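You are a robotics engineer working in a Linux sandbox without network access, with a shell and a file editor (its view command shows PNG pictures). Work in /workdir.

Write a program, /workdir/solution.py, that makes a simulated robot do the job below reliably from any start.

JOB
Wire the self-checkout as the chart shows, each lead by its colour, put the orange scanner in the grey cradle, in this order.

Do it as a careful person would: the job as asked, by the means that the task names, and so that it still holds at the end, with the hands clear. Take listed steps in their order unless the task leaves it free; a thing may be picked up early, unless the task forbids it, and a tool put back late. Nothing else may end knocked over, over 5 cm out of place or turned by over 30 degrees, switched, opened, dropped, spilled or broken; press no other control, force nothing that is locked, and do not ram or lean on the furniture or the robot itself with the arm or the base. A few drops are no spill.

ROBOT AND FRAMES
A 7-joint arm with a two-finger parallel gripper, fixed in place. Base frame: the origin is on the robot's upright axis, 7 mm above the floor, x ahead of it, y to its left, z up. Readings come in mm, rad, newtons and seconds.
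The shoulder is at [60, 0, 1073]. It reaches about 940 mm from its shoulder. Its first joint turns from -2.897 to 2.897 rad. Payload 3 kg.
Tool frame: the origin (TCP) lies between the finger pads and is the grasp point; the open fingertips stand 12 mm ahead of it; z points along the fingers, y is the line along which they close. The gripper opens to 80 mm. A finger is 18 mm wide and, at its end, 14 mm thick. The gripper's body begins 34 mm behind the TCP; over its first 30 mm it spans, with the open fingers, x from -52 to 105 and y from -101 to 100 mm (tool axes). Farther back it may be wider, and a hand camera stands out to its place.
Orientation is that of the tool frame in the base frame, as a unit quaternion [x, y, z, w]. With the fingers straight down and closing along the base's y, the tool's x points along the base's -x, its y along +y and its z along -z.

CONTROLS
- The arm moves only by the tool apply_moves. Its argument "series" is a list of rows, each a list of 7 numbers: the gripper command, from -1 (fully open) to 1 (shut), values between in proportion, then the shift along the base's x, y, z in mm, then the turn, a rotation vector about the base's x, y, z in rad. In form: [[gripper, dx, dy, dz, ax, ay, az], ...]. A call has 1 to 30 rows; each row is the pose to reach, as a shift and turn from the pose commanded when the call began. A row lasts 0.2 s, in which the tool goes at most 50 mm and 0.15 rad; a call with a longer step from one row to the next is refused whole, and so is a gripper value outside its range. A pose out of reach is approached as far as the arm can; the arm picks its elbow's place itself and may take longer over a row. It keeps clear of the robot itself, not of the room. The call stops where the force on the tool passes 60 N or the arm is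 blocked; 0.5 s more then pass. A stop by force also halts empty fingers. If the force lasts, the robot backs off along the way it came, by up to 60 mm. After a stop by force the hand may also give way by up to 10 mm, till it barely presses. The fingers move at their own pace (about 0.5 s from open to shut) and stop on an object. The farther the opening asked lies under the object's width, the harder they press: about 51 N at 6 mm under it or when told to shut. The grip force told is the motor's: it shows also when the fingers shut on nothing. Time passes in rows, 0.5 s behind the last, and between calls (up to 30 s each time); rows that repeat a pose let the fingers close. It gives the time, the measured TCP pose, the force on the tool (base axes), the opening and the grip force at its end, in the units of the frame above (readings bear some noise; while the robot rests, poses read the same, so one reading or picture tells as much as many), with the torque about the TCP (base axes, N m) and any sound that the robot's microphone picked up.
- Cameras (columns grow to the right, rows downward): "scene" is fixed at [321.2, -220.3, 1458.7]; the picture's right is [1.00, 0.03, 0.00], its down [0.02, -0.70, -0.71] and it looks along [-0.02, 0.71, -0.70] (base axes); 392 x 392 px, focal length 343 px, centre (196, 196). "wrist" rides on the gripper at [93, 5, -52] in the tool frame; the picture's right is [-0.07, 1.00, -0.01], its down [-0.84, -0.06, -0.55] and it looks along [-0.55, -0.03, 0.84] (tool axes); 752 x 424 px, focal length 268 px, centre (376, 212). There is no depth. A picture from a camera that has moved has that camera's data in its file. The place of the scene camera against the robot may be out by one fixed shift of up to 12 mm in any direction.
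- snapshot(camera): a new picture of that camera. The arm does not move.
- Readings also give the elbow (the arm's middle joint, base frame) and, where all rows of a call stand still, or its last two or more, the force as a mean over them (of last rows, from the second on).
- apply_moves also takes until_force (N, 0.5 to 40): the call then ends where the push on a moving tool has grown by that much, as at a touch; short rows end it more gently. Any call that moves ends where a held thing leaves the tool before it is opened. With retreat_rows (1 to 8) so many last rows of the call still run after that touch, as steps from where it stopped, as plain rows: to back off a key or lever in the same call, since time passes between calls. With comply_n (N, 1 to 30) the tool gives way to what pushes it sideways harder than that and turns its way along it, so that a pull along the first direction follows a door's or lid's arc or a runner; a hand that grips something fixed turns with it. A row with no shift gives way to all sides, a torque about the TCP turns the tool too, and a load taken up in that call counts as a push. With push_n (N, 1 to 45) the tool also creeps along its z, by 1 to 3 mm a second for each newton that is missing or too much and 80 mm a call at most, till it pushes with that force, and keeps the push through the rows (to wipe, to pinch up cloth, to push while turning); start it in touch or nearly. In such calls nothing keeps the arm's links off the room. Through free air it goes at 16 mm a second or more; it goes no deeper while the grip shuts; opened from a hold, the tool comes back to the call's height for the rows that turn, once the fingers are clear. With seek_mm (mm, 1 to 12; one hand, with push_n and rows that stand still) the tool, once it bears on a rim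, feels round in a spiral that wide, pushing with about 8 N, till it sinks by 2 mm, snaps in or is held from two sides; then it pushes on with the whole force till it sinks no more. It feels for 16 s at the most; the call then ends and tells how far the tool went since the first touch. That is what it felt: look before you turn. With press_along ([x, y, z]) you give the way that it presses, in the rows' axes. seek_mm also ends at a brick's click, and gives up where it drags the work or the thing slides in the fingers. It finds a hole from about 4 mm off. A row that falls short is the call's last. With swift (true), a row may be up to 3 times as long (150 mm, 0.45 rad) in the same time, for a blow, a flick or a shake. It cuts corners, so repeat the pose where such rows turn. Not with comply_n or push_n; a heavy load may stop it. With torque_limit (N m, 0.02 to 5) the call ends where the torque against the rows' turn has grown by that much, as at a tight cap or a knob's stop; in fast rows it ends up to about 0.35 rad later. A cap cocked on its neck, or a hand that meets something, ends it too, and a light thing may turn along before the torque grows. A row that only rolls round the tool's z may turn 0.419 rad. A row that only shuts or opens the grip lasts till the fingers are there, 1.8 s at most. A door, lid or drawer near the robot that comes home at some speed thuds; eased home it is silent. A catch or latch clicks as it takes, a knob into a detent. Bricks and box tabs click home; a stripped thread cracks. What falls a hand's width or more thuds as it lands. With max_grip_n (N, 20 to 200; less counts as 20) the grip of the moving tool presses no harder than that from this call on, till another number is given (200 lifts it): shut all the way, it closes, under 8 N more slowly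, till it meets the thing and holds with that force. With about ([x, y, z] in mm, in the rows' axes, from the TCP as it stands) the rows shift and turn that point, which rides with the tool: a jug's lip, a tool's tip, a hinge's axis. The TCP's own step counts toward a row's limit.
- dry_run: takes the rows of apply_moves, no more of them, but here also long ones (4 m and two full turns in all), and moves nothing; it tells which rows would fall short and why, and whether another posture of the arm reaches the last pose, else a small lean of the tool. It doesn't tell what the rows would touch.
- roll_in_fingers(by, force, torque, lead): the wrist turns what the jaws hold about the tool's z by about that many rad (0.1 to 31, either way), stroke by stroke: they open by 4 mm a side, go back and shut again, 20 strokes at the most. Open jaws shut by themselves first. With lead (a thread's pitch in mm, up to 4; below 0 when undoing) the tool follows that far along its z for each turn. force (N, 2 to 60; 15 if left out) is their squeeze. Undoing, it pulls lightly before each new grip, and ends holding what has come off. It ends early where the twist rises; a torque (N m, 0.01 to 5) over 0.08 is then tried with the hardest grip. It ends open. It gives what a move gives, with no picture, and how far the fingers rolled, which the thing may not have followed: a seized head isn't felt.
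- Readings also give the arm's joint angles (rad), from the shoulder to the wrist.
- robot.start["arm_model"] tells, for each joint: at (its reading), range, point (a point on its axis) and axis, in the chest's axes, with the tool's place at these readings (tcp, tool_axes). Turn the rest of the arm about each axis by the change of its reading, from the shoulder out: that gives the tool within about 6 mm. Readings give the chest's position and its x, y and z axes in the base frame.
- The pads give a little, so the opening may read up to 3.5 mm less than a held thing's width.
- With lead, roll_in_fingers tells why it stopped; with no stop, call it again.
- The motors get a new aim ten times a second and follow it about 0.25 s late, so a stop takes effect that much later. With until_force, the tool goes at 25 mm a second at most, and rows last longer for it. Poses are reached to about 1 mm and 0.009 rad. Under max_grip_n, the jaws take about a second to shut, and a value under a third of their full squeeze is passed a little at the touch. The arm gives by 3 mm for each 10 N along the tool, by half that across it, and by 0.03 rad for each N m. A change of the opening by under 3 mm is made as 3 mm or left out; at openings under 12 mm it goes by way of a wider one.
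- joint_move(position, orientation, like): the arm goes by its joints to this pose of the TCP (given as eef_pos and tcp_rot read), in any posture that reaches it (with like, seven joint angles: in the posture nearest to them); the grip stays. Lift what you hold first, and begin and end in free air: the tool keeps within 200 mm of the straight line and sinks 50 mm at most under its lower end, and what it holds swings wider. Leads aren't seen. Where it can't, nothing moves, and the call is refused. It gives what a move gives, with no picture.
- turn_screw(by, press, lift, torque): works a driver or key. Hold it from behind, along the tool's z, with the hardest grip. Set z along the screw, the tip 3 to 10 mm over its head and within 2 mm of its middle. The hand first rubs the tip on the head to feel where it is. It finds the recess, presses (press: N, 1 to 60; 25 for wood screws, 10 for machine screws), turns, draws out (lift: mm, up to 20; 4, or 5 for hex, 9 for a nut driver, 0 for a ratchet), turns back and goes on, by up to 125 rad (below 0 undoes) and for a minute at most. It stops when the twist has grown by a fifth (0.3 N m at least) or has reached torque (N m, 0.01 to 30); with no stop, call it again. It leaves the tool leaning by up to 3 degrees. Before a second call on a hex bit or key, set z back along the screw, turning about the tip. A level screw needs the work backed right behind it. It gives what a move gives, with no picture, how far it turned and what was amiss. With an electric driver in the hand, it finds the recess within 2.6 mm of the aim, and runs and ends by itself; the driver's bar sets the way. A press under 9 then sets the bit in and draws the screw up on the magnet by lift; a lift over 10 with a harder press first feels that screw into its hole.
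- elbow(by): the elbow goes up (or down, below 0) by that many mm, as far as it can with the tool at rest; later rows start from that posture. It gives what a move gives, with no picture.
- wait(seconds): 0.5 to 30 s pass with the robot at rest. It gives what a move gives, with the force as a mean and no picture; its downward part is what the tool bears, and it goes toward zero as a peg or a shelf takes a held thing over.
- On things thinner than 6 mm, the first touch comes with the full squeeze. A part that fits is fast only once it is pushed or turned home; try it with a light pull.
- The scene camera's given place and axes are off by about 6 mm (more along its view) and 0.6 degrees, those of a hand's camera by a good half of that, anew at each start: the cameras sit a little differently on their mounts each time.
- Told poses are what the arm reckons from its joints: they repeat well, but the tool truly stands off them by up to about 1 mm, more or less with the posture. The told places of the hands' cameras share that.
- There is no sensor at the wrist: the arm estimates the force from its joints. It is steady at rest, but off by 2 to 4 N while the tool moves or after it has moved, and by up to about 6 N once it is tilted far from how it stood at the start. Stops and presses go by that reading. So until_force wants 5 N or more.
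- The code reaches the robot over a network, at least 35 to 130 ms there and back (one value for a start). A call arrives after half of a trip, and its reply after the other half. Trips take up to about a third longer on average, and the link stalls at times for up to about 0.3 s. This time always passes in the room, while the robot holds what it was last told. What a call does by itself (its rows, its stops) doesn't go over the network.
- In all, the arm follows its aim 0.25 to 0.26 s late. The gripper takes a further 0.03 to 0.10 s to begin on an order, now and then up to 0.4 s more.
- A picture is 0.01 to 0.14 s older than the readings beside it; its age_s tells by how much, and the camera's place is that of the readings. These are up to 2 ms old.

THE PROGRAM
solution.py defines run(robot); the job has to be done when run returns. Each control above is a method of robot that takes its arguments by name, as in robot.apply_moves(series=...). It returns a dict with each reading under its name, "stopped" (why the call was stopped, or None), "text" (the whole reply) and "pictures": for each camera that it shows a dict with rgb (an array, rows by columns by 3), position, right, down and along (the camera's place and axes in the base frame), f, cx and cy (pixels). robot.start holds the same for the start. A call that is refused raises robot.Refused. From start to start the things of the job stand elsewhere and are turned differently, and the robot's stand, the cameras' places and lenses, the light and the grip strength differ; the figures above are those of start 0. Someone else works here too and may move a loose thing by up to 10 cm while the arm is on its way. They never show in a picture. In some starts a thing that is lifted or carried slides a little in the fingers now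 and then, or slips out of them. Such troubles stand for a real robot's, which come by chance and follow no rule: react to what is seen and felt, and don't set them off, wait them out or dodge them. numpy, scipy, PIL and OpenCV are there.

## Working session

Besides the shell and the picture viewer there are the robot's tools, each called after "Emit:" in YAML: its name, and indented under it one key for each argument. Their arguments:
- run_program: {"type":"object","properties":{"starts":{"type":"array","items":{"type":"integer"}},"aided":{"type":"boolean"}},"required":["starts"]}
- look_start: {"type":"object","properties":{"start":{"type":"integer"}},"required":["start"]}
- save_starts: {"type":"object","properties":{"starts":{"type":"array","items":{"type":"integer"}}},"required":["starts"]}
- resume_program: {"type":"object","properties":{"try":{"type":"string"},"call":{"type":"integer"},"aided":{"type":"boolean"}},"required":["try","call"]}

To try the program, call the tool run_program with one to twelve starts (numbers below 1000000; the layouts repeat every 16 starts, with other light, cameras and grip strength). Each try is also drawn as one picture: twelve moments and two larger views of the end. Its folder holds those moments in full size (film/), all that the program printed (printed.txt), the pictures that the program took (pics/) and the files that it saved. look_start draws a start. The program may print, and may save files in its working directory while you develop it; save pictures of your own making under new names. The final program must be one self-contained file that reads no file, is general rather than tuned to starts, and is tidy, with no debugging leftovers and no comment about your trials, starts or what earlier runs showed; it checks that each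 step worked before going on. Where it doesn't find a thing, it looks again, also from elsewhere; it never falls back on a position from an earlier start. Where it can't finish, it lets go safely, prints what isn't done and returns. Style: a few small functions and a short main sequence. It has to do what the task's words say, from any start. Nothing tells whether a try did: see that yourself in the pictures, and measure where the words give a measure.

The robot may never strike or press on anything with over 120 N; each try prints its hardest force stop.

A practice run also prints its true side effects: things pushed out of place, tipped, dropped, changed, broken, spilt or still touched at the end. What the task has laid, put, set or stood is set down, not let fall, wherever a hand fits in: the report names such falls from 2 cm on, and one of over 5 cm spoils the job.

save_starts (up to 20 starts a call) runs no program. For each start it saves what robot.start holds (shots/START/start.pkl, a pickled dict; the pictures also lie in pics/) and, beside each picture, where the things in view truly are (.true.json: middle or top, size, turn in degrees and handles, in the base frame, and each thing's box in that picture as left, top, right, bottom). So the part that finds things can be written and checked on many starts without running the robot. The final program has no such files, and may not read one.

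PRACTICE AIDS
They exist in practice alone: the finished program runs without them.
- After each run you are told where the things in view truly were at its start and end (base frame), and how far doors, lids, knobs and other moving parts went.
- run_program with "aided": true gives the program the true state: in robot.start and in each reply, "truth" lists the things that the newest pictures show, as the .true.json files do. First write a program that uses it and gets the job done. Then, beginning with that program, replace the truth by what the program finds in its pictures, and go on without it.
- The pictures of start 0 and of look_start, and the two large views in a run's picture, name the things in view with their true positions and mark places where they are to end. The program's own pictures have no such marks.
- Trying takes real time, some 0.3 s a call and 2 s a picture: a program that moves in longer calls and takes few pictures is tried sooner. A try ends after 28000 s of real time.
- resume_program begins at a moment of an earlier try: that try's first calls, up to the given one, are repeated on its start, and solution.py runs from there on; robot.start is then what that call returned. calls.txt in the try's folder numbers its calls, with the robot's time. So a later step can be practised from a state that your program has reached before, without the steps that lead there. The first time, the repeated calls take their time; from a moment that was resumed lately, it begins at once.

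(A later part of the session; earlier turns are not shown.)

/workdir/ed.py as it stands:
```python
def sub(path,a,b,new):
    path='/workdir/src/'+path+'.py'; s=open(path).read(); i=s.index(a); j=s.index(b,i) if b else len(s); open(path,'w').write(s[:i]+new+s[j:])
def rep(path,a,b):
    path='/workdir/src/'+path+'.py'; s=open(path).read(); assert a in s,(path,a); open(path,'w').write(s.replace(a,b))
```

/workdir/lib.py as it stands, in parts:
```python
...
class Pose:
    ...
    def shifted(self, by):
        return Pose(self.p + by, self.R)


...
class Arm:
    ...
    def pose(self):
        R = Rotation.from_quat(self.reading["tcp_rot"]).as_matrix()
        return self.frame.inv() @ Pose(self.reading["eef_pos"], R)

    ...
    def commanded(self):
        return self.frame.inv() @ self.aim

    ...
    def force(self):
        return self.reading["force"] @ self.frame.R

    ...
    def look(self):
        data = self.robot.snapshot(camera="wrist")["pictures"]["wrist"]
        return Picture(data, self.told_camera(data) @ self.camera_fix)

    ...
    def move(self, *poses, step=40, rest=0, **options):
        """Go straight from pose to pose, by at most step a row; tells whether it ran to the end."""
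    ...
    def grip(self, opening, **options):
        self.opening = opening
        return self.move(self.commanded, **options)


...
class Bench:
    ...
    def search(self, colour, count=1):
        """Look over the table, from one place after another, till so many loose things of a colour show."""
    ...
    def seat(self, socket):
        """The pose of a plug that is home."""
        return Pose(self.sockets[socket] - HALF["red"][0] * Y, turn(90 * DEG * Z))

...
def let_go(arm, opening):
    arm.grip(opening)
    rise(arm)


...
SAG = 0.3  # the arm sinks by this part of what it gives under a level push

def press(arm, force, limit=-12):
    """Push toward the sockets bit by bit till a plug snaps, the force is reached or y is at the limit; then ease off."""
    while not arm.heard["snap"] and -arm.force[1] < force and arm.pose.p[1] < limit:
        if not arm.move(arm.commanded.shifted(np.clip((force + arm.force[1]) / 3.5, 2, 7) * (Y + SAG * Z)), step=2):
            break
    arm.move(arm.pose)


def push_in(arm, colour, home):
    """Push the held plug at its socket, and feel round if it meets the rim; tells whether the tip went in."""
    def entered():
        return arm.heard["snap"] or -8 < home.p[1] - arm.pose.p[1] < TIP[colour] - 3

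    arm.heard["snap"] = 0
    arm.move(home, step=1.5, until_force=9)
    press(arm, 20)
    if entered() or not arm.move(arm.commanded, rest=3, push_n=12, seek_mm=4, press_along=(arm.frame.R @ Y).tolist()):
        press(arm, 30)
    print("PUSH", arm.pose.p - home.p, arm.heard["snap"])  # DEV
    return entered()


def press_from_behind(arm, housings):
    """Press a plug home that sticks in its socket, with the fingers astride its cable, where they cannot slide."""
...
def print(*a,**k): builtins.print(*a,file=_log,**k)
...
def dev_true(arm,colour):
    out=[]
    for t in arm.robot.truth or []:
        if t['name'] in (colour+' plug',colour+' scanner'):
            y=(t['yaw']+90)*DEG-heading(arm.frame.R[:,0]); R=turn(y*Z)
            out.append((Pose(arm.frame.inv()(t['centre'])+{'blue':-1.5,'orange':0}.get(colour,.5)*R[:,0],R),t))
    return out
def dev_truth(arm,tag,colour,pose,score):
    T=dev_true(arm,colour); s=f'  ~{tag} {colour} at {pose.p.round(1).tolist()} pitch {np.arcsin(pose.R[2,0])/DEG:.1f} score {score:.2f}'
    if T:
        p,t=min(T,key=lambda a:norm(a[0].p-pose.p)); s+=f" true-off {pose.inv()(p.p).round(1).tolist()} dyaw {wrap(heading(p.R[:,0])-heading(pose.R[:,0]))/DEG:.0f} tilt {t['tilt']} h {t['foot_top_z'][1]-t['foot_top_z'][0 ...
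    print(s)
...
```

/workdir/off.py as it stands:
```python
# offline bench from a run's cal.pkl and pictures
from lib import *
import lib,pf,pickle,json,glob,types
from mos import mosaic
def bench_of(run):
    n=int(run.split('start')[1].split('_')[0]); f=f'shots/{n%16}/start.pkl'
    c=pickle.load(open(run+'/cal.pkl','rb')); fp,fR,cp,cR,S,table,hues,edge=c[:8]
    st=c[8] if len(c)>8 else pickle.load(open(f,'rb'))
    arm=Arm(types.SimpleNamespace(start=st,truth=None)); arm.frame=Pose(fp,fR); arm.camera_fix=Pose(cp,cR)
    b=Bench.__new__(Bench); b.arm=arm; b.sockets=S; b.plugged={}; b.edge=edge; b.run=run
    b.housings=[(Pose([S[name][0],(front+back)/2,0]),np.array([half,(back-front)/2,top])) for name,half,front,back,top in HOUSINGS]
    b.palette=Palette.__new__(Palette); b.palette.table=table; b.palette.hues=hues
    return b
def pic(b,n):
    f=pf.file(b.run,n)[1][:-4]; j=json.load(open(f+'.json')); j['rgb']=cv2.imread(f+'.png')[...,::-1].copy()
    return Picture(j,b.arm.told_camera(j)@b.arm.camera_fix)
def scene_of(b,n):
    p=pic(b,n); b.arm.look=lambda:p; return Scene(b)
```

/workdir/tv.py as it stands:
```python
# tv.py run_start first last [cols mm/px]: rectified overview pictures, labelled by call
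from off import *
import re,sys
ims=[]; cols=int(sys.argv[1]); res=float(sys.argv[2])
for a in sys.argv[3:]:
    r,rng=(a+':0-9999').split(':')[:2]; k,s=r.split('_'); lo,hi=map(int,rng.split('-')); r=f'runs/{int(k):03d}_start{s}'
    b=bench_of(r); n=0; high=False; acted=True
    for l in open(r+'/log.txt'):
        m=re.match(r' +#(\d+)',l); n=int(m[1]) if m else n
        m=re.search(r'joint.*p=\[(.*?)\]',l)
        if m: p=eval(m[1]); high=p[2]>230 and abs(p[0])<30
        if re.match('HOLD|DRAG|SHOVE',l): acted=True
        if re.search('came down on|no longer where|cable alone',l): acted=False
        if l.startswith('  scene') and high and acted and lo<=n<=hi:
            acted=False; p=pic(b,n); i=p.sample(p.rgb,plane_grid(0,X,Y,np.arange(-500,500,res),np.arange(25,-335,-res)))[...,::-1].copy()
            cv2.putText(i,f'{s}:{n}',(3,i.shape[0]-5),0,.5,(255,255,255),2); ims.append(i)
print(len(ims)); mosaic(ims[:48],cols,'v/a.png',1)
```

```bash
cd /workdir && cat > t18.py <<'E'
import re,glob,sys
for r in sorted(glob.glob('runs/0*_*')):
    if int(r[5:8])<int(sys.argv[1]): continue
    try: L=open(r+'/log.txt').read().split('\n')
    except: continue
    last=0
    for i,l in enumerate(L):
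        if l.startswith('PUSH'): last=i
        if l.startswith('ROCK'):
            rows=[]
            for x in L[last:i]:
                m=re.search(r'p=\[(.*?)\] F=\[(.*?)\]',x)
                if m: rows.append((eval(m[1]),eval(m[2]),'snap' in x))
            g=re.search(r'w=[\d.]+/([\d.]+)',L[last-1])[1]
            F=[r_ for r_ in rows[3:]]
            print(r[5:8],r[14:],'x',round(rows[0][0][0]),'grip',g,L[last][5:],'|',' '.join(f"{-f[1]:.0f}{'*' if s else ''}" for p,f,s in F),'| dz',round(F[-2][0][2]-rows[2][0][2],1),'Fxz',F[-2][1][0],F[-2][1][2],l[-1])
E
python3 t18.py 20
```

```text
023 33 x 40 grip 42.0 [ 0.68  0.14 -0.5 ] 1 | -2 -2 -1 1 -2 -2 2 -1 1 0 1 -0 0 -0 1 1 1 -1 -2 0 0 0 0 -1 -1 1 1 -1 -1 0 -1 -0 0 1 -1 0 0 0 2 0 -0 0 -1 -1 -1 1 -0 0 0 1 1 -1 -1 0 0 2 2 0 2 1 2 -0 -0 1 1 0 0 -0 0 0 1 1 1 0 -0 0 0 -0 0 0 0 1 0 0 0 0 -1 2 1 1 0 0 0 1 1 1 1 1 1 1 0 2 2 2 2 2 2 1 1 1 -2 1 0 0 -0 -0 0 -0 -0 1 1 1 -0 -1 2 1 1 1 1 0 -0 -0 -0 1 3 -0 -1 -2 -0 -1 -1 0 3 3 3 3 1 1 1 -1 -2 -1 1 23 44* | dz -220.6 Fxz 0.7 3.3 ]
023 33 x -40 grip 41.7 [ 1.14  1.37 -3.4 ] 1 | 1 1 0 1 0 0 0 -1 1 0 1 1 1 8 32 44 | dz -216.6 Fxz -11.4 -5.5 ]
023 33 x -40 grip 41.7 [ 1.14  1.37 -3.4 ] 1 | 1 1 0 1 0 0 0 -1 1 0 1 1 1 8 32 44 23 | dz -216.8 Fxz -10.7 -4.9 ]
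023 33 x -40 grip 41.7 [ 1.14  1.37 -3.4 ] 1 | 1 1 0 1 0 0 0 -1 1 0 1 1 1 8 32 44 23 43 | dz -215.5 Fxz -13.3 -5.0 ]
023 33 x -198 grip 42.5 [-0.07 11.91  3.5 ] 0 | 2 -1 -1 -0 0 1 1 -1 1 -0 0 0 -1 -0 -1 1 -2 -1 0 1 0 0 1 1 -1 -1 1 1 2 2 0 0 0 -2 -0 -0 0 -0 0 1 1 0 1 1 1 0 -1 -1 -1 0 -3 -2 -1 -0 -0 0 1 -0 4 12 44* | dz -2.2 Fxz -0.3 3.9 ]
023 33 x -346 grip 41.4 [-0.24 -0.39 -1.3 ] 1 | -3 -3 -1 1 2 2 1 -0 -0 -0 -0 -0 -0 -1 -1 -1 -1 -0 0 0 1 0 0 -0 1 1 1 1 0 -0 -0 -1 0 -2 -2 -1 -0 -0 0 -1 1 1 -1 0 1 1 1 1 -0 0 0 -0 -2 0 22 43* | dz -220.5 Fxz -0.9 4.6 ]
023 53 x -80 grip 47.1 [-0.14  0.82  0.57] 1 | 0 0 1 2 0 0 0 -0 -0 0 0 0 1 1 22 44* | dz -220.1 Fxz 5.6 2.0 ]
023 57 x -200 grip 18.0 [-0.24  0.8   0.05] 1 | -1 -2 -1 -0 0 0 0 0 -0 -1 0 0 4 9 28 2 | dz -226.3 Fxz 14.7 5.4 ]
023 57 x -346 grip 18.2 [ 0.23  4.76 -5.1 ] 0 | -1 -1 0 -0 0 -0 -0 -1 0 -1 -1 -1 -1 -0 -0 0 -0 1 15 35* | dz 4.5 Fxz 0.8 0.3 ]
023 57 x -345 grip 18.1 [ 0.53  2.42 -0.4 ] 1 | 0 1 0 -1 1 -1 0 0 -0 1 0 0 -3 -3 -4 -15 -0 -1 -2 -2 0 -1 0 0 0 -1 -0 -0 1 -0 0 -1 -0 0 0 -1 0 0 -0 0 -1 0 0 1 -1 1 1 -0 -1 0 -0 -0 1 0 1 1 1 1 1 2 1 2 2 40 | dz -219.5 Fxz -0.3 0.5 ]
023 57 x 40 grip 26.0 [-0.01  4.1   0.48] 0 | 1 0 0 -0 -0 0 0 -0 -0 0 -0 -0 -0 1 1 0 1 8 29 2 | dz -5.7 Fxz -0.8 6.9 ]
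023 60 x 346 grip 44.8 [0.55 0.34 0.09] 1 | 0 -0 0 -0 1 1 1 -1 0 0 1 -1 -1 2 22 44* | dz -217.4 Fxz -0.8 5.9 ]
023 60 x -40 grip 43.9 [-0.15  0.49 -0.15] 1 | -1 1 0 1 -1 -0 -0 -2 2 2 0 1 0 -0 -1 1 0 0 0 -1 0 -0 -0 -0 21 46* | dz -216.6 Fxz 1.8 4.9 ]
023 60 x -200 grip 43.7 [-0.16  1.22  0.71] 1 | 0 0 1 1 -0 -0 -0 -0 0 -1 0 0 1 -1 18 44* | dz -216.6 Fxz 5.9 5.0 ]Traceback (most recent call last):
  File "/workdir/t18.py", line 14, in <module>
    g=re.search(r'w=[\d.]+/([\d.]+)',L[last-1])[1]
      ~~~~~~~~~~~~~~~~~~~~~~~~~~~~~~~~~~~~~~~~~^^^
TypeError: 'NoneType' object is not subscriptable
```

```bash
cd /workdir && python3 t18.py 27 2>&1 | cut -c1-170
```

```text
027 62 x 345 grip 28.2 [ 0.28 -4.58  1.25] 0 | 0 17 30 34* 2 | dz 0.2 Fxz -5.1 -1.9 1
028 64 x 80 grip 66.3 [ 0.2  -4.28  1.36] 0 | 2 20 28* 2 | dz -0.8 Fxz -3.3 1.3 1
028 64 x 40 grip 65.9 [ 0.15 -3.65  2.34] 0 | 2 20 22* 2 | dz -1.4 Fxz -0.9 -1.2 1
028 64 x -200 grip 66.3 [-0.04 -3.12  4.49] 0 | 4 14 26 38 45 48 26 4 | dz 2.5 Fxz -4.1 0.9 0
028 65 x -40 grip 28.6 [ 0.36 -4.98  0.21] 0 | -1 -1 -1 | dz 1.6 Fxz -0.1 1.1 0
028 65 x -40 grip 21.2 [ 0.09 18.95  6.04] 0 | 0 -1 -1 | dz 1.9 Fxz 0.3 1.1 0
028 65 x -346 grip 27.5 [-0.87 -3.47 -2.46] 0 | 3 19 36 44 49 6 | dz -2.6 Fxz 8.2 -1.9 0
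028 65 x -345 grip 27.5 [-0.15 -3.24  1.76] 0 | -1 16 28 42 44 48 53 2 | dz 1.0 Fxz 7.3 -4.7 0
028 67 x -79 grip 30.0 [ 0.81 -0.85  3.22] 0 | 3 21 29* 2 | dz -1.4 Fxz 1.1 0.9 1
028 68 x 80 grip 63.0 [-0.11 -3.94  0.27] 0 | 0 19 27* 2 | dz -0.5 Fxz 1.0 0.3 1
028 68 x 345 grip 63.2 [ 0.1  -4.48  1.01] 0 | 2 19 38 36* 2 | dz -0.5 Fxz -4.7 1.0 1
028 68 x -346 grip 62.7 [-0.83 -4.84  0.66] 0 | -1 14 26 39 46 50 -1 | dz 0.0 Fxz 9.7 -0.2 0
028 86 x 80 grip 26.3 [-0.26 -7.72 -7.17] 0 | 1 8 17* 3 | dz 1.6 Fxz -0.7 -1.4 1
028 95 x -349 grip 40.7 [-3.52 20.02 10.43] 0 | 0 -0 1 0 0 -1 | dz 7.4 Fxz 0.1 -0.8 0
028 95 x -345 grip 31.9 [-0.29 22.47  6.92] 0 | -1 -1 1 0 1 0 | dz 7.6 Fxz 0.5 -1.4 0
030 105 x 345 grip 23.8 [ 0.05 -7.83 -6.43] 0 | 0 12 18* 2 | dz 1.9 Fxz -0.8 1.0 1
030 74 x 199 grip 28.8 [-0.83 -4.29  1.65] 0 | 3 18 38 40* 3 | dz -2.6 Fxz -1.2 -0.6 1
030 77 x 39 grip 53.9 [-0.72 -1.45  0.99] 0 | 1 10* 1 | dz -1.2 Fxz 3.7 -2.4 1
031 102 x 346 grip 65.8 [ 0.02 -4.19  0.25] 0 | 0 19 35 35* 2 | dz 0.3 Fxz -4.9 0.3 1
031 102 x 40 grip 65.2 [ 0.04 -4.14  1.53] 0 | -2 16 35 36* 3 | dz -4.1 Fxz -1.4 -4.9 1
031 76 x 201 grip 36.2 [ 0.61 -5.39  1.54] 0 | 1 15 24* 3 | dz -3.9 Fxz -4.7 -0.7 1
031 82 x 80 grip 43.1 [ 0.21 -2.62  1.61] 0 | 0 16 26* 4 | dz -0.6 Fxz 0.5 1.0 1
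031 82 x 40 grip 43.2 [-0.39 -4.97  2.34] 0 | -2 -0 17 21* 0 | dz 2.3 Fxz 1.0 -1.2 1
031 83 x -80 grip 44.3 [ 0.31 -5.23  0.21] 0 | 1 2 2 | dz 1.7 Fxz -1.2 -1.8 0
031 83 x -80 grip 30.4 [ 0.07 -3.62 -0.37] 0 | 1 3 3 | dz 2.7 Fxz -0.1 -0.4 0
031 83 x 200 grip 44.1 [ 0.55 -4.08  4.39] 0 | 1 11* 1 | dz -0.1 Fxz -0.8 -1.3 1
031 84 x -347 grip 39.0 [-0.92 -4.84  1.2 ] 0 | 2 16 28 36* 5 | dz -0.3 Fxz 9.6 -5.1 1
031 87 x -345 grip 50.2 [ 0.09 -5.76 -3.04] 0 | 4 12 24 40 47 51 11 | dz -0.6 Fxz 9.4 0.9 0
036 92 x -200 grip 61.9 [-0.25 -3.37  1.41] 0 | 4 18 35 43 47 54 5 | dz -4.8 Fxz 7.7 -4.4 0
036 92 x -200 grip 62.1 [-0.01 -2.47  1.91] 0 | 1 16 34 46 49 54 3 | dz -6.3 Fxz 6.5 -1.0 0
036 98 x -200 grip 49.6 [-0.05 -1.88  0.61] 0 | 3 19 28* -2 | dz -0.2 Fxz 3.1 -1.6 1
036 98 x 345 grip 50.1 [ 0.47 -2.7  -0.2 ] 0 | 8 27 34 41* 0 | dz -0.6 Fxz -8.7 3.5 1
036 98 x 80 grip 49.6 [ 0.25 -2.58  0.62] 0 | 2 18 34 46 50 2 | dz -2.6 Fxz -5.3 -0.7 0
036 98 x 39 grip 50.0 [-1.5  -5.5   1.59] 0 | -1 -1 -1 | dz 1.4 Fxz 0.0 0.2 0
036 99 x 80 grip 64.2 [ 0.69 -8.92  0.77] 0 | 3 10 22* 5 | dz 0.6 Fxz 1.0 -0.6 1
```

```bash
cd /workdir && cat > resume.txt <<'E'
dict(run='036_start92',steps=[],code='''
def T(tag):
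    arm.look(); dev_truth(arm,tag,'yellow',b.seat('reader'),0); print([ (t['centre'],t['yaw'],t['tilt'],t['foot_top_z']) for p,t in dev_true(arm,'yellow')])
globals().update(arm=arm,b=b)
T('start')
for f in (30,40,46,52):
    while not arm.heard["snap"] and -arm.force[1] < f:
        if not arm.move(arm.commanded.shifted(np.clip((f + arm.force[1]) / 3.5, 1, 7) * (Y + SAG * Z)+arm.force*[0.15,0,0.2]), step=2): break
    T(str(f))
arm.move(arm.pose)
let_go(arm,24)
''',**{'in':''})
E
```

```text
(no output)
```

Emit:
resume_program:
  try: "036_start92"
  call: 118
  aided: true

```text
start 92: the program ran to its end; ended at 242 s after 19 calls; force stops 0; side effects: none; picture: runs/037_start92/film.png
truly, at the start (base frame, mm): red lead middle [555.0, 191.0, 740.0]; red plug middle [433.0, 230.0, 743.0], turned 50.0 degrees; red plug middle [421.0, 298.0, 743.0], turned 56.0 degrees; yellow lead middle [245.0, 682.0, 740.0]; yellow plug middle [275.0, 526.0, 743.0], turned -141.0 degrees; yellow plug middle [365.0, 586.0, 743.0], turned -172.0 degrees; green lead middle [98.0, 559.0, 740.0]; green plug middle [194.0, 426.0, 743.0], turned -145.0 degrees; green plug middle [231.0, 510.0, 743.0], turned -150.0 degrees; blue lead middle [629.0, 272.0, 740.0]; blue plug middle [520.0, 367.0, 744.0], turned 16.0 degrees; blue plug middle [571.0, 428.0, 744.0], turned 32.0 degrees; orange scanner middle [335.0, 384.0, 750.0], turned 85.0 degrees; grey cradle top [370.0, 732.0, 783.0], turned -43.0 degrees
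truly, at the end (base frame, mm): red lead middle [555.0, 191.0, 740.0]; red plug middle [433.0, 230.0, 743.0], turned 50.0 degrees; red plug middle [421.0, 298.0, 743.0], turned 56.0 degrees; yellow lead middle [135.0, 602.0, 750.0]; yellow plug middle [219.0, 527.0, 743.0], turned -81.0 degrees; yellow plug middle [314.0, 673.0, 768.0], turned -43.0 degrees; green lead middle [-34.0, 751.0, 740.0]; green plug middle [51.0, 611.0, 743.0], turned -138.0 degrees; green plug middle [76.0, 668.0, 743.0], turned -167.0 degrees; blue lead middle [629.0, 272.0, 740.0]; blue plug middle [520.0, 367.0, 744.0], turned 16.0 degrees; blue plug middle [571.0, 428.0, 744.0], turned 32.0 degrees; orange scanner middle [672.0, 39.0, 750.0], turned 47.0 degrees; grey cradle top [370.0, 732.0, 783.0], turned -43.0 degrees
RESULT 0 False
```

```bash
cd /workdir && sed -E 's/t=[0-9.]+ \([0-9.]+\) //; s/apply //' runs/037_start92/log.txt | grep -v END | cut -c1-200
```

```text
   #1 snap wrist 
  ~start yellow at [-199.8, -15.5, 29.6] pitch 0.0 score 0.00 true-off [-3.9, 0.3, 0.9] dyaw 0 tilt 88 h 14
[([219.0, 527.0, 743.0], -81.0, 90, [737.0, 749.0]), ([311.0, 670.0, 768.0], -43.0, 88, [761.0, 775.0])]
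   #2 p=[-200.4, -26.9, 40.8] F=[4.5, -23.0, 1.5] r=[-0.7, -0.2, -0.1] w=16.8/62.0 {} 4
   #3 p=[-200.4, -26.9, 40.9] F=[4.4, -26.4, 1.2] r=[-1.0, -0.3, -0.1] w=16.8/62.3 {} 2
   #4 p=[-200.2, -26.8, 41.0] F=[4.4, -30.1, 2.0] r=[-1.1, -0.3, -0.1] w=16.8/62.0 {} 1
   #5 snap wrist 
  ~30 yellow at [-199.8, -15.5, 29.6] pitch 0.0 score 0.00 true-off [-3.9, 0.3, 0.9] dyaw -1 tilt 87 h 15
[([219.0, 527.0, 743.0], -81.0, 90, [737.0, 749.0]), ([311.0, 670.0, 768.0], -44.0, 87, [761.0, 776.0])]
   #6 p=[-200.2, -26.7, 41.1] F=[3.7, -36.5, 2.0] r=[-1.5, -0.2, 0.0] w=16.8/62.2 {} 2
   #7 p=[-200.1, -26.6, 41.2] F=[3.3, -39.1, 1.4] r=[-1.6, -0.3, 0.0] w=16.8/62.0 {} 1
   #8 p=[-200.1, -26.6, 41.2] F=[1.8, -39.8, 0.9] r=[-1.6, -0.2, 0.1] w=16.8/61.7 {} 1
   #9 p=[-200.1, -26.5, 41.3] F=[1.1, -42.3, -0.3] r=[-1.9, -0.2, 0.2] w=16.8/62.0 {} 1
   #10 snap wrist 
  ~40 yellow at [-199.8, -15.5, 29.6] pitch 0.0 score 0.00 true-off [-3.9, 0.3, 1.9] dyaw 0 tilt 86 h 15
[([219.0, 527.0, 743.0], -81.0, 90, [737.0, 749.0]), ([311.0, 670.0, 769.0], -43.0, 86, [761.0, 776.0])]
   #11 p=[-200.0, -24.2, 41.3] F=[1.4, -35.8, -3.0] r=[-1.8, -0.0, 0.2] w=16.8/61.9 {} 1
   #12 p=[-200.3, -22.3, 41.0] F=[1.9, -42.5, -1.6] r=[-1.8, -0.0, 0.1] w=16.8/62.3 {} 2 heard: snap
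   #13 snap wrist 
  ~46 yellow at [-199.8, -15.5, 29.6] pitch 0.0 score 0.00 true-off [0.3, 0.2, 0.9] dyaw 0 tilt 86 h 15
[([219.0, 527.0, 743.0], -81.0, 90, [737.0, 749.0]), ([314.0, 673.0, 768.0], -43.0, 86, [761.0, 776.0])]
   #14 snap wrist 
  ~52 yellow at [-199.8, -15.5, 29.6] pitch 0.0 score 0.00 true-off [0.3, 0.2, 0.9] dyaw 0 tilt 86 h 15
[([219.0, 527.0, 743.0], -81.0, 90, [737.0, 749.0]), ([314.0, 673.0, 768.0], -43.0, 86, [761.0, 776.0])]
   #15 p=[-200.3, -22.3, 40.9] F=[2.1, -4.7, 0.0] r=[-1.6, 0.1, -0.1] w=16.8/61.8 {} 1
   #16 p=[-200.3, -22.3, 40.9] F=[1.1, -1.3, -0.1] r=[0.1, 0.1, -0.1] w=23.8/0.1 {} 1
   #17 p=[-200.0, -22.3, 169.7] F=[0.6, 0.8, -0.2] r=[0.1, 0.1, -0.1] w=23.8/0.1 {'until_force': 10} 7
   #18 joint p=[-0.2, -147.0, 255.5] F=[-1.2, 0.1, 0.5] r=[-0.8, 0.5, 180.0] w=23.8/0.1 {} 0
   #19 snap wrist 
  scene b(160,-98,150/88) b(156,-18,165/85) y(-169,-187,53/84) r(134,-215,-170/91) r(190,-256,-176/91) g(-349,-243,-4/84)
RESULT 0 False 242.1
```

```bash
cd /workdir && python3 - <<'E'
from ed import *
sub('g_act','def press(arm, force','def push_in','''def press(arm, force, limit=-12):
    """Push toward the sockets, level and without side load, till a plug snaps, the force is reached or y is at the limit."""
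    height = arm.pose.p[2]
    while not arm.heard["snap"] and -arm.force[1] < force and arm.pose.p[1] < limit:
        onward = np.clip((force + arm.force[1]) / 4, 1.5, 6) * (Y + SAG * Z)
        if not arm.move(arm.commanded.shifted(onward + 0.15 * arm.force[0] * X + 0.7 * (height - arm.pose.p[2]) * Z), step=2):
            break
    arm.move(arm.pose)


''')
E
./mk; cat > resume.txt <<'E'
dict(run='036_start92',steps=[],code='''
arm.grip(23)
press_from_behind(arm,b.housings)
let_go(arm,24)
''',**{'in':''})
E
cat > rl <<'E'
#!/bin/bash
sed -E 's/t=[0-9.]+ \([0-9.]+\) //; s/apply //; s/,//g' $(ls -d runs/0* | tail -1)/log.txt | grep -v "END\|scene" | cut -c1-${1:-150}
E
chmod +x rl
```

```text
(no output)
```

Emit:
resume_program:
  try: "036_start92"
  call: 118
  aided: true

```text
start 92: the program ran to its end; ended at 248 s after 16 calls; force stops 0; side effects: none; picture: runs/038_start92/film.png
truly, at the start (base frame, mm): red lead middle [555.0, 191.0, 740.0]; red plug middle [433.0, 230.0, 743.0], turned 50.0 degrees; red plug middle [421.0, 298.0, 743.0], turned 56.0 degrees; yellow lead middle [245.0, 682.0, 740.0]; yellow plug middle [275.0, 526.0, 743.0], turned -141.0 degrees; yellow plug middle [365.0, 586.0, 743.0], turned -172.0 degrees; green lead middle [98.0, 559.0, 740.0]; green plug middle [194.0, 426.0, 743.0], turned -145.0 degrees; green plug middle [231.0, 510.0, 743.0], turned -150.0 degrees; blue lead middle [629.0, 272.0, 740.0]; blue plug middle [520.0, 367.0, 744.0], turned 16.0 degrees; blue plug middle [571.0, 428.0, 744.0], turned 32.0 degrees; orange scanner middle [335.0, 384.0, 750.0], turned 85.0 degrees; grey cradle top [370.0, 732.0, 783.0], turned -43.0 degrees
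truly, at the end (base frame, mm): red lead middle [555.0, 191.0, 740.0]; red plug middle [433.0, 230.0, 743.0], turned 50.0 degrees; red plug middle [421.0, 298.0, 743.0], turned 56.0 degrees; yellow lead middle [135.0, 602.0, 748.0]; yellow plug middle [219.0, 527.0, 743.0], turned -81.0 degrees; yellow plug middle [314.0, 673.0, 767.0], turned -43.0 degrees; green lead middle [-34.0, 751.0, 740.0]; green plug middle [51.0, 611.0, 743.0], turned -138.0 degrees; green plug middle [76.0, 668.0, 743.0], turned -167.0 degrees; blue lead middle [629.0, 272.0, 740.0]; blue plug middle [520.0, 367.0, 744.0], turned 16.0 degrees; blue plug middle [571.0, 428.0, 744.0], turned 32.0 degrees; orange scanner middle [672.0, 39.0, 750.0], turned 47.0 degrees; grey cradle top [370.0, 732.0, 783.0], turned -43.0 degrees
RESULT 0 False
```

```bash
cd /workdir && ./rl; for r in 028_start65 028_start68 031_start87 036_start98 028_start64; do echo $r; grep -B1 "^PUSH.* 0$" runs/$r/log.txt | grep -v "^--" | cut -c1-70 | paste - -; done
```

```text
   #1 p=[-200.2 -27.1 40.4] F=[0.2 -1.6 -0.3] r=[0.0 0.0 -0.0] w=22.8/0.0 {} 1
   #2 p=[-200.2 -68.5 34.6] F=[-0.2 -0.6 0.5] r=[0.0 0.0 -0.1] w=22.8/0.0 {} 6
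   #3 p=[-200.2 -68.4 33.6] F=[-0.4 -0.9 0.7] r=[0.0 0.0 -0.1] w=9.6/0.0 {} 1
   #4 p=[-199.9 -47.5 32.2] F=[-0.8 -2.5 -0.5] r=[-0.6 -0.1 -0.1] w=9.6/0.0 {'until_force': 12} 10 stopped in row 10: the force on the tool changed by
   #5 p=[-200.7 -47.1 32.4] F=[1.9 -16.8 -2.2] r=[-0.8 -0.1 -0.1] w=9.2/0.1 {} 4
   #6 p=[-200.6 -46.4 31.1] F=[2.6 -28.7 -4.3] r=[-1.4 -0.3 -0.1] w=9.2/0.0 {} 4
   #7 p=[-200.6 -46.0 29.9] F=[3.7 -42.0 -5.3] r=[-2.1 -0.2 -0.1] w=9.2/0.0 {} 3
   #8 p=[-200.7 -45.9 30.1] F=[2.7 -44.5 -8.0] r=[-2.4 -0.3 -0.1] w=9.2/0.0 {} 2
   #9 p=[-200.5 -43.0 33.3] F=[0.7 -39.1 -5.5] r=[-2.3 -0.4 -0.1] w=9.2/0.0 {} 2 heard: snap
   #10 p=[-200.3 -42.7 34.5] F=[1.0 -5.6 3.1] r=[-2.5 -0.4 -0.1] w=9.2/0.1 {} 1
ROCK [ -0.1  -15.63   0.47] 1
   #11 p=[-200.3 -44.9 34.6] F=[-0.4 -0.8 1.4] r=[-0.0 -0.0 -0.0] w=9.6/0.1 {} 1
   #12 p=[-200.3 -44.9 34.6] F=[-0.4 -0.6 1.4] r=[0.1 0.1 0.0] w=22.4/0.1 {} 1
   #13 p=[-200.3 -44.9 34.6] F=[-0.4 -0.7 1.5] r=[0.1 0.1 0.0] w=22.4/0.0 {} 1
   #14 p=[-200.4 -44.7 170.7] F=[-0.4 0.1 0.4] r=[0.1 0.1 0.0] w=22.4/0.0 {'until_force': 10} 7
   #15 joint p=[-0.6 -146.7 255.6] F=[-0.6 0.4 -0.1] r=[-1.3 1.7 179.7] w=22.4/0.1 {} 0
   #16 snap wrist 
RESULT 0 False 247.7
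028_start65
   #282 apply t=420.8 (2.5) p=[-39.7, -19.7, 40.9] F=[-0.1, -10.3, 2.8	PUSH [ 0.36 -4.98  0.21] 0
   #304 apply t=449.5 (0.6) p=[-40.0, -9.5, 43.1] F=[0.2, -0.2, 0.5] r	PUSH [ 0.09 18.95  6.04] 0
   #537 apply t=800.2 (1.8) p=[-345.6, -23.0, 41.1] F=[1.9, -4.3, -0.2	PUSH [-0.87 -3.47 -2.46] 0
   #584 apply t=864.5 (1.5) p=[-344.9, -19.1, 42.1] F=[2.2, -5.0, 1.7]	PUSH [-0.15 -3.24  1.76] 0
028_start68
   #66 apply t=82.0 (0.9) p=[80.0, -18.9, 36.4] F=[1.7, -1.1, -0.8] r=	PUSH [-0.11 -3.94  0.27] 0
   #174 apply t=250.4 (0.9) p=[345.2, -23.6, 38.5] F=[0.9, -0.8, -1.5]	PUSH [ 0.1  -4.48  1.01] 0
   #377 apply t=535.5 (1.0) p=[-345.7, -23.8, 40.6] F=[1.0, -2.0, 0.0]	PUSH [-0.83 -4.84  0.66] 0
031_start87
   #423 apply t=695.8 (1.4) p=[-344.4, -25.5, 40.2] F=[-1.3, -0.9, 1.0	PUSH [ 0.45 -6.25 -2.94] 0
   #438 apply t=724.1 (1.5) p=[-344.8, -25.0, 40.1] F=[-0.7, -0.6, -0.	PUSH [ 0.09 -5.76 -3.04] 0
036_start98
   #118 apply t=229.7 (1.1) p=[-200.0, -26.0, 40.2] F=[0.7, -0.3, -0.8	PUSH [-0.05 -1.88  0.61] 0
   #238 apply t=449.7 (0.8) p=[345.2, -27.3, 39.2] F=[-2.5, 1.1, -0.5]	PUSH [ 0.47 -2.7  -0.2 ] 0
   #292 apply t=542.4 (0.7) p=[80.3, -21.6, 38.2] F=[0.9, -0.7, 0.7] r	PUSH [ 0.25 -2.58  0.62] 0
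   #423 apply t=773.7 (2.5) p=[38.6, -25.0, 37.9] F=[-0.3, 0.8, -1.7] 	PUSH [-1.5  -5.5   1.59] 0
028_start64
   #65 apply t=86.0 (1.0) p=[80.3, -23.3, 38.9] F=[-1.6, -1.0, 1.3] r=	PUSH [ 0.2  -4.28  1.36] 0
   #202 apply t=312.6 (1.0) p=[40.2, -27.7, 41.7] F=[-1.0, -2.1, 0.7] 	PUSH [ 0.15 -3.65  2.34] 0
   #238 apply t=364.7 (1.6) p=[-200.2, -15.2, 50.5] F=[-0.3, 1.5, 2.8]	PUSH [-0.04 -3.12  4.49] 0
```

```bash
cd /workdir && sed -i 's/036_start92/028_start68/' resume.txt
```

```text
(no output)
```

Emit:
resume_program:
  try: "028_start68"
  call: 377

```text
start 68: the program ran to its end; ended at 561 s after 16 calls; force stops 0; side effects: none; picture: runs/039_start68/film.png
truly, at the start (base frame, mm): red lead middle [539.0, 69.0, 742.0]; red plug middle [409.0, 157.0, 746.0], turned 61.0 degrees; red plug middle [483.0, 214.0, 746.0], turned 36.0 degrees; yellow lead middle [236.0, 594.0, 742.0]; yellow plug middle [330.0, 466.0, 746.0], turned -128.0 degrees; yellow plug middle [341.0, 503.0, 746.0], turned -158.0 degrees; green lead middle [90.0, 557.0, 742.0]; green plug middle [166.0, 417.0, 746.0], turned -146.0 degrees; green plug middle [224.0, 489.0, 746.0], turned -111.0 degrees; blue lead middle [724.0, 205.0, 763.0]; blue plug middle [559.0, 221.0, 747.0], turned 75.0 degrees; blue plug middle [617.0, 253.0, 747.0], turned 118.0 degrees; orange scanner middle [358.0, 396.0, 753.0], turned 111.0 degrees; grey cradle top [419.0, 657.0, 786.0], turned -50.0 degrees
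truly, at the end (base frame, mm): red lead middle [346.0, 522.0, 774.0]; red plug middle [263.0, 716.0, 770.0], turned -49.0 degrees; red plug middle [433.0, 513.0, 770.0], turned -49.0 degrees; yellow lead middle [302.0, 442.0, 758.0]; yellow plug middle [459.0, 482.0, 770.0], turned -50.0 degrees; yellow plug middle [356.0, 605.0, 770.0], turned -50.0 degrees; green lead middle [442.0, 333.0, 756.0]; green plug middle [613.0, 298.0, 770.0], turned -52.0 degrees; green plug middle [510.0, 421.0, 770.0], turned -50.0 degrees; blue lead middle [527.0, 301.0, 772.0]; blue plug middle [538.0, 391.0, 770.0], turned -50.0 degrees; blue plug middle [707.0, 189.0, 770.0], turned 128.0 degrees; orange scanner middle [357.0, 398.0, 753.0], turned 113.0 degrees; grey cradle top [419.0, 657.0, 786.0], turned -50.0 degrees; wiring chart middle [730.0, 585.0, 881.0], turned -53.0 degrees
RESULT 0 False
```

```bash
cd /workdir && ./rl 100 | head -14; sed -i 's/028_start68/031_start87/' resume.txt
```

```text
   #1 p=[-345.9 -24.6 40.5] F=[2.8 -1.5 0.8] r=[-0.0 0.0 -0.0] w=23.0/0.6 {} 1
   #2 p=[-345.6 -66.0 35.3] F=[0.9 3.2 1.3] r=[0.3 0.0 0.0] w=23.0/0.0 {} 6
   #3 p=[-345.8 -66.9 35.1] F=[1.8 2.0 1.1] r=[0.3 -0.0 0.1] w=10.1/0.4 {} 1
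   #4 p=[-346.8 -59.5 34.3] F=[1.9 -0.4 0.4] r=[-0.0 -0.1 -0.0] w=10.1/0.2 {'until_force': 12} 10 st
   #5 p=[-345.8 -53.0 36.8] F=[0.9 0.7 0.1] r=[-0.0 -0.1 -0.0] w=9.9/0.0 {} 4
   #6 p=[-346.0 -49.9 36.0] F=[1.2 -4.9 -0.3] r=[-0.3 -0.2 0.1] w=9.9/0.0 {} 4
   #7 p=[-347.2 -49.5 35.3] F=[2.9 -17.6 -0.4] r=[-0.6 -0.1 0.2] w=10.1/1.0 {} 4
   #8 p=[-347.3 -47.2 35.6] F=[4.6 -25.1 -0.5] r=[-0.9 -0.2 -0.0] w=10.2/2.0 {} 4
   #9 p=[-347.0 -44.4 36.5] F=[7.1 -33.6 1.6] r=[-1.2 -0.2 0.1] w=10.6/2.6 {} 4 heard: snap
   #10 p=[-346.3 -44.6 37.0] F=[2.3 -0.9 1.1] r=[-1.2 -0.2 -0.0] w=10.1/0.1 {} 1
ROCK [ -0.38 -19.91   2.26] 1
   #11 p=[-345.8 -46.9 37.0] F=[2.5 1.7 0.6] r=[0.1 -0.0 -0.1] w=10.1/0.1 {} 1
   #12 p=[-347.0 -47.5 36.9] F=[1.6 1.9 0.0] r=[0.1 -0.0 -0.0] w=23.0/0.1 {} 1
   #13 p=[-346.8 -47.5 36.9] F=[1.5 2.0 0.0] r=[0.1 -0.0 -0.0] w=23.0/0.0 {} 1
```

Emit:
resume_program:
  try: "031_start87"
  call: 438

```text
start 87: the program ran to its end; ended at 749 s after 18 calls; force stops 1, the hardest at 71 N; side effects: none; picture: runs/040_start87/film.png
truly, at the start (base frame, mm): red lead middle [531.0, 265.0, 736.0]; red plug middle [379.0, 273.0, 739.0], turned 77.0 degrees; red plug middle [391.0, 326.0, 739.0], turned 77.0 degrees; yellow lead middle [321.0, 467.0, 736.0]; yellow plug middle [437.0, 404.0, 739.0], turned -105.0 degrees; yellow plug middle [478.0, 419.0, 739.0], turned -109.0 degrees; green lead middle [162.0, 601.0, 736.0]; green plug middle [280.0, 482.0, 739.0], turned -161.0 degrees; green plug middle [282.0, 581.0, 739.0], turned -141.0 degrees; blue lead middle [616.0, 245.0, 737.0]; blue plug middle [475.0, 371.0, 740.0], turned 49.0 degrees; blue plug middle [602.0, 361.0, 740.0], turned 49.0 degrees; orange scanner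 middle [326.0, 627.0, 746.0], turned 30.0 degrees; grey cradle top [406.0, 705.0, 779.0], turned -46.0 degrees
truly, at the end (base frame, mm): red lead middle [258.0, 554.0, 747.0]; red plug middle [242.0, 753.0, 761.0], turned -55.0 degrees; red plug middle [429.0, 561.0, 762.0], turned -46.0 degrees; yellow lead middle [292.0, 494.0, 744.0]; yellow plug middle [457.0, 533.0, 763.0], turned -46.0 degrees; yellow plug middle [347.0, 649.0, 763.0], turned -46.0 degrees; green lead middle [333.0, 550.0, 757.0]; green plug middle [252.0, 486.0, 740.0], turned -139.0 degrees; green plug middle [512.0, 476.0, 763.0], turned -48.0 degrees; blue lead middle [536.0, 256.0, 745.0]; blue plug middle [542.0, 448.0, 763.0], turned -46.0 degrees; blue plug middle [725.0, 257.0, 763.0], turned -46.0 degrees; grey cradle top [406.0, 705.0, 779.0], turned -46.0 degrees
RESULT 0 False
```

```bash
cd /workdir && ./rl 100 | head -14; sed -i 's/031_start87/036_start98/' resume.txt
```

```text
   #1 p=[-345.0 -25.0 40.0] F=[-0.8 -0.0 -0.5] r=[-0.0 0.0 -0.0] w=23.0/0.1 {} 1 stops so far: 1 the
   #2 p=[-345.4 -66.5 34.4] F=[-0.0 0.1 1.1] r=[0.1 -0.0 -0.0] w=23.0/0.0 {} 6 stops so far: 1 the h
   #3 p=[-345.0 -66.8 34.2] F=[0.3 -0.3 0.8] r=[0.1 -0.0 -0.0] w=10.4/0.6 {} 1 stops so far: 1 the h
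   #4 p=[-346.5 -61.6 32.6] F=[-1.1 -4.1 1.2] r=[-0.5 -0.2 0.3] w=10.4/1.2 {'until_force': 12} 11 st
   #5 p=[-346.6 -59.2 33.5] F=[-0.9 -11.6 0.8] r=[-0.2 -0.3 0.1] w=10.4/1.1 {} 4 stops so far: 1 the
   #6 p=[-346.9 -56.2 33.8] F=[2.2 -20.6 -0.3] r=[-0.5 -0.4 0.1] w=10.1/0.1 {} 4 stops so far: 1 the
   #7 p=[-347.0 -55.3 33.7] F=[5.1 -33.8 1.2] r=[-1.1 -0.5 0.3] w=9.8/0.1 {} 4 stops so far: 1 the h
   #8 p=[-347.2 -55.1 32.9] F=[5.6 -40.8 1.3] r=[-1.4 -0.6 0.4] w=9.5/0.0 {} 2 stops so far: 1 the h
   #9 p=[-346.5 -55.0 32.0] F=[4.3 -43.4 -0.5] r=[-1.5 -0.5 0.7] w=9.8/0.1 {} 2 stops so far: 1 the 
   #10 p=[-346.4 -54.8 31.7] F=[5.1 -48.3 -0.9] r=[-1.9 -0.6 0.8] w=9.8/0.0 {} 1 stops so far: 1 the
   #11 p=[-346.5 -54.5 31.6] F=[3.8 -49.4 -1.8] r=[-2.0 -0.7 0.8] w=9.8/0.0 {} 1 stops so far: 1 the
   #12 p=[-346.7 -57.3 30.3] F=[1.3 -10.9 1.6] r=[-2.2 -0.9 0.9] w=10.1/0.0 {} 1 stops so far: 1 the
ROCK [ -1.72 -32.35  -4.1 ] 0
   #13 p=[-346.9 -59.9 30.4] F=[0.3 -3.5 1.2] r=[-0.2 -0.2 0.1] w=10.1/0.0 {} 1 stops so far: 1 the 
```

Emit:
resume_program:
  try: "036_start98"
  call: 292

```text
start 98: the program ran to its end; ended at 565 s after 15 calls; force stops 0; side effects: none; picture: runs/041_start98/film.png
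truly, at the start (base frame, mm): red lead middle [593.0, 130.0, 743.0]; red plug middle [473.0, 143.0, 747.0], turned 87.0 degrees; red plug middle [449.0, 230.0, 747.0], turned 51.0 degrees; yellow lead middle [242.0, 551.0, 743.0]; yellow plug middle [338.0, 425.0, 747.0], turned -139.0 degrees; yellow plug middle [337.0, 452.0, 747.0], turned -123.0 degrees; green lead middle [244.0, 371.0, 744.0]; green plug middle [351.0, 245.0, 747.0], turned -160.0 degrees; green plug middle [311.0, 269.0, 747.0], turned -135.0 degrees; blue lead middle [612.0, 161.0, 745.0]; blue plug middle [514.0, 209.0, 748.0], turned 10.0 degrees; blue plug middle [508.0, 306.0, 748.0], turned 46.0 degrees; orange scanner middle [428.0, 347.0, 754.0], turned -10.0 degrees; grey cradle top [393.0, 634.0, 787.0], turned -40.0 degrees
truly, at the end (base frame, mm): red lead middle [295.0, 479.0, 767.0]; red plug middle [230.0, 663.0, 771.0], turned -36.0 degrees; red plug middle [433.0, 495.0, 771.0], turned -40.0 degrees; yellow lead middle [280.0, 460.0, 754.0]; yellow plug middle [464.0, 469.0, 771.0], turned -41.0 degrees; yellow plug middle [341.0, 571.0, 770.0], turned -40.0 degrees; green lead middle [71.0, 535.0, 744.0]; green plug middle [195.0, 471.0, 747.0], turned -122.0 degrees; green plug middle [197.0, 449.0, 747.0], turned -116.0 degrees; blue lead middle [570.0, 208.0, 751.0]; blue plug middle [558.0, 394.0, 770.0], turned -40.0 degrees; blue plug middle [762.0, 225.0, 771.0], turned -39.0 degrees; orange scanner middle [739.0, -39.0, 754.0], turned 50.0 degrees; grey cradle top [393.0, 634.0, 787.0], turned -40.0 degrees; wiring chart middle [693.0, 653.0, 865.0], turned -36.0 degrees
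RESULT 0 False
```

```bash
cd /workdir && ./rl 100 | head -14
```

```text
   #1 p=[80.1 -21.8 38.1] F=[0.6 0.0 0.9] r=[-0.0 0.0 0.0] w=23.1/0.1 {} 1
   #2 p=[80.5 -64.1 33.6] F=[-1.0 2.5 1.1] r=[0.1 -0.0 -0.1] w=23.1/0.1 {} 5
   #3 p=[80.3 -63.9 33.1] F=[1.5 2.6 0.3] r=[0.1 -0.0 -0.0] w=10.1/0.0 {} 1
   #4 p=[80.1 -45.7 33.0] F=[-0.3 -1.3 -0.3] r=[-0.0 0.0 0.0] w=10.1/0.1 {'until_force': 12} 10 stop
   #5 p=[80.1 -45.2 32.7] F=[-0.3 -14.7 -1.3] r=[-0.6 0.1 -0.3] w=10.1/0.1 {} 4
   #6 p=[80.2 -44.7 32.1] F=[-2.0 -26.4 -3.2] r=[-1.2 0.1 -0.1] w=10.1/0.1 {} 4
   #7 p=[80.2 -44.4 31.8] F=[-2.8 -41.9 -2.3] r=[-2.0 0.1 -0.1] w=10.1/0.0 {} 4
   #8 p=[80.2 -40.8 33.2] F=[-2.9 -37.1 -3.9] r=[-2.0 0.2 -0.2] w=10.1/0.1 {} 2 heard: snap
   #9 p=[80.3 -41.2 33.3] F=[-1.6 -0.4 -1.3] r=[-2.1 0.2 -0.2] w=10.1/0.1 {} 1
ROCK [  0.18 -19.47   0.17] 1
   #10 p=[80.8 -44.2 33.7] F=[-0.3 1.6 -0.1] r=[0.0 -0.0 0.0] w=10.1/0.1 {} 1
   #11 p=[80.7 -44.3 33.7] F=[-0.3 1.4 -0.1] r=[0.1 -0.0 -0.0] w=23.1/0.1 {} 1
   #12 p=[80.7 -44.3 33.7] F=[-0.3 1.4 0.0] r=[0.1 -0.0 -0.0] w=23.1/0.0 {} 1
   #13 p=[81.0 -44.1 170.3] F=[-1.1 0.9 -2.1] r=[0.1 -0.1 0.0] w=23.1/0.1 {'until_force': 10} 7
```

```bash
cd /workdir && rm resume.txt; python3 - <<'E'
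from ed import *
rep('g_act','        press(arm, 30)\n','        press(arm, min(8 + 0.6 * arm.reading["grip_force"], 46))\n')
E
./mk; ./sm runs/036_start118 | cut -c1-4500; python3 tv.py 4 2.6 36_118:0-700
```

```text
036_start118 SHOVE 52 [47 -22 0] [0 -70 0] yaw 90 tilt 25 | SHOVE 28 [0 -22 0] [66 -75 0] yaw 90 tilt 15 | H 13 0 12 60 0 A10 | SETDOWN [0 0 0] | DRAG green 0 slack 228 [-231 -241] [-390 35] tilt 0 | !#101 there is no room for hand at green lead | DRAG green 22 slack 372 [-252 -146] [-235 -60] tilt 0 | !#109 fingers came down on something | #115 yellow [-154 -83] 17 reader | #117 yellow [-146 -126] 42 port 2 | DRAG yellow 6 slack 450 [-211 -100] [120 -120] tilt 28 | #133 yellow [-46 -170] 58 reader | #135 yellow [-25 -134] 162 port 2 | DRAG yellow 8 slack 434 [-91 -218] [-116 -31] tilt 0 | !#141 fingers came down on something | #147 yellow [1 -123] -10 reader | #149 yellow [-25 -171] 53 port 2 | DRAG yellow 13 slack 402 [-113 -217] [-116 -31] tilt 0 | !#155 fingers came down on something | #161 yellow [22 -121] -31 reader | #163 yellow [-4 -179] 35 port 2 | H 25 -8 5 30 0 A0 | ok | #187 yellow [26 -129] -1 reader | DRAG yellow 24 slack 330 [-155 -126] [-69 -40] tilt 0 | #202 yellow [-46 -140] 0 reader | H 18 -8 5 30 0 A18 | SLID [2 0 1] 4 | ok | #228 red [68 -203] -178 printer | #230 red [83 -180] -160 port 1 | DRAG red 2 slack 473 [117 -167] [57 57] tilt 0 | #245 red [73 -202] -176 printer | H 13 -8 1 30 0 [-37] B18 | ok | #271 red [68 -23] 58 port 1 | DRAG red 36 slack 251 [-124 -186] [-222 -60] tilt 0 | #287 red [-116 -148] 36 port 1 | DRAG red 19 slack 362 [-235 -234] [-116 -31] tilt 0 | !#295 fingers did not shut on cable alone | #301 red [-116 -148] 37 port 1 | DRAG red 23 slack 338 [-254 -248] [-120 0] tilt 0 | !#309 fingers did not shut on cable alone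 | #315 red [-116 -148] 37 port 1 | DRAG red 32 slack 274 [-307 -284] [-116 31] tilt 0 | !#323 fingers did not shut on cable alone | #329 red [-116 -148] 37 port 1 | DRAG red 40 slack 226 [-351 -288] [-104 60] tilt 0 | !#335 fingers came down on something | #341 red [-116 -147] 37 port 1 | DRAG red 43 slack 202 [-356 -267] [-104 60] tilt 15 | #357 red [-187 -193] 34 port 1 | DRAG red 22 slack 346 [-328 -272] [-104 60] tilt 0 | #373 red [-270 -211] 4 port 1 | DRAG red 19 slack 370 [-407 -221] [-60 104] tilt 0 | #388 red [-327 -132] 3 port 1 | DRAG red 19 slack 362 [-473 -134] [0 -120] tilt 0 | #403 red [-346 -189] 35 port 1 | DRAG red 17 slack 378 [-456 -252] [300 0] tilt 0 | #420 blue [-102 -144] 74 router | #422 blue [-124 -150] 84 port 5 | DRAG blue 74 slack 378 [-111 -276] [164 44] tilt 0 | #438 blue [-5 -14] -118 router | !#438 blue lead is not found | #444 blue [95 -9] -86 router | !#444 blue lead is not found | #450 blue [-45 -92] 133 router | #452 blue [108 -31] -75 port 5 | DRAG blue 14 slack 403 [2 -186] [164 -44] tilt 0 | !#458 fingers came down on something | #464 blue [-35 -70] 98 router | #466 blue [-60 -56] 105 port 5 | DRAG blue 19 slack 363 [21 -196] [116 -31] tilt 0 | !#474 fingers did not shut on cable alone | #480 blue [-34 -70] 99 router | #482 blue [-60 -56] 108 port 5 | DRAG blue 23 slack 339 [39 -212] [116 -31] tilt 0 | !#490 fingers did not shut on cable alone | #496 blue [-35 -70] 98 router | #498 blue [-60 -56] 106 port 5 | DRAG blue 23 slack 340 [-12 -218] [164 -44] tilt 0 | #514 blue [66 -133] 131 router | #516 blue [42 -134] 130 port 5 | DRAG blue 8 slack 434 [123 -177] [116 31] tilt 0 | #531 blue [-13 -95] -123 router | #533 blue [1 -154] -147 port 5 | !#533 blue lead is not found | #539 blue [-2 -124] -100 router | #541 blue [-14 -177] -122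 port 5 | DRAG blue 42 slack 472 [4 -88] [104 -60] tilt 0 | #556 green [-84 -96] 25 port 4 | #558 green [-129 -180] -1 terminal | H 0 -3 1 30 0 A10 | WIDTH 115 | ROLL -1 [-90 -172 66] | !#572 fingers did not shut squarely on green thing | #578 green [-95 -183] -4 terminal | H 0 -3 1 30 0 B10 | WIDTH 115 | ROLL 1 [-1 -247 64] | !#592 fingers did not shut squarely on green thing | #598 green [-7 -252] -5 terminal | H 0 -3 1 30 0 A10 | WIDTH 186 | !#605 fingers did not shut squarely on green thing | #611 green [-71 -101] 24 port 4 | H 15 -8 1 24 -12 A18 | ok | #636 green [0 -255] 5 terminal | H 0 -3 1 30 0 A10 | REFUSED joint_move it found no way there; nothing moved {'positi | ok | #660 red [-23 -136] 76 port 1 | H 10 -3 1 30 0 [-32] A10 | ok | #685 blue [-120 -71] 178 router | DRAG blue 42 slack 209 [144 -30] [163 -163] tilt 15 | #701 blue [95 -92] 132 router | H 25 -8 5 29 0 B10 | ok | #725 blue [207 -125] 165 port 5 | H 0 -3 1 29 0 B10 | ok | H 0 -10 12 60 0 A10 | SLID [-1 0 -3] -4 | SETDOWN [0 0 0] | CRADLE [0.6 -0.3] 0.63 | RESULT 8 True 1570
26
```

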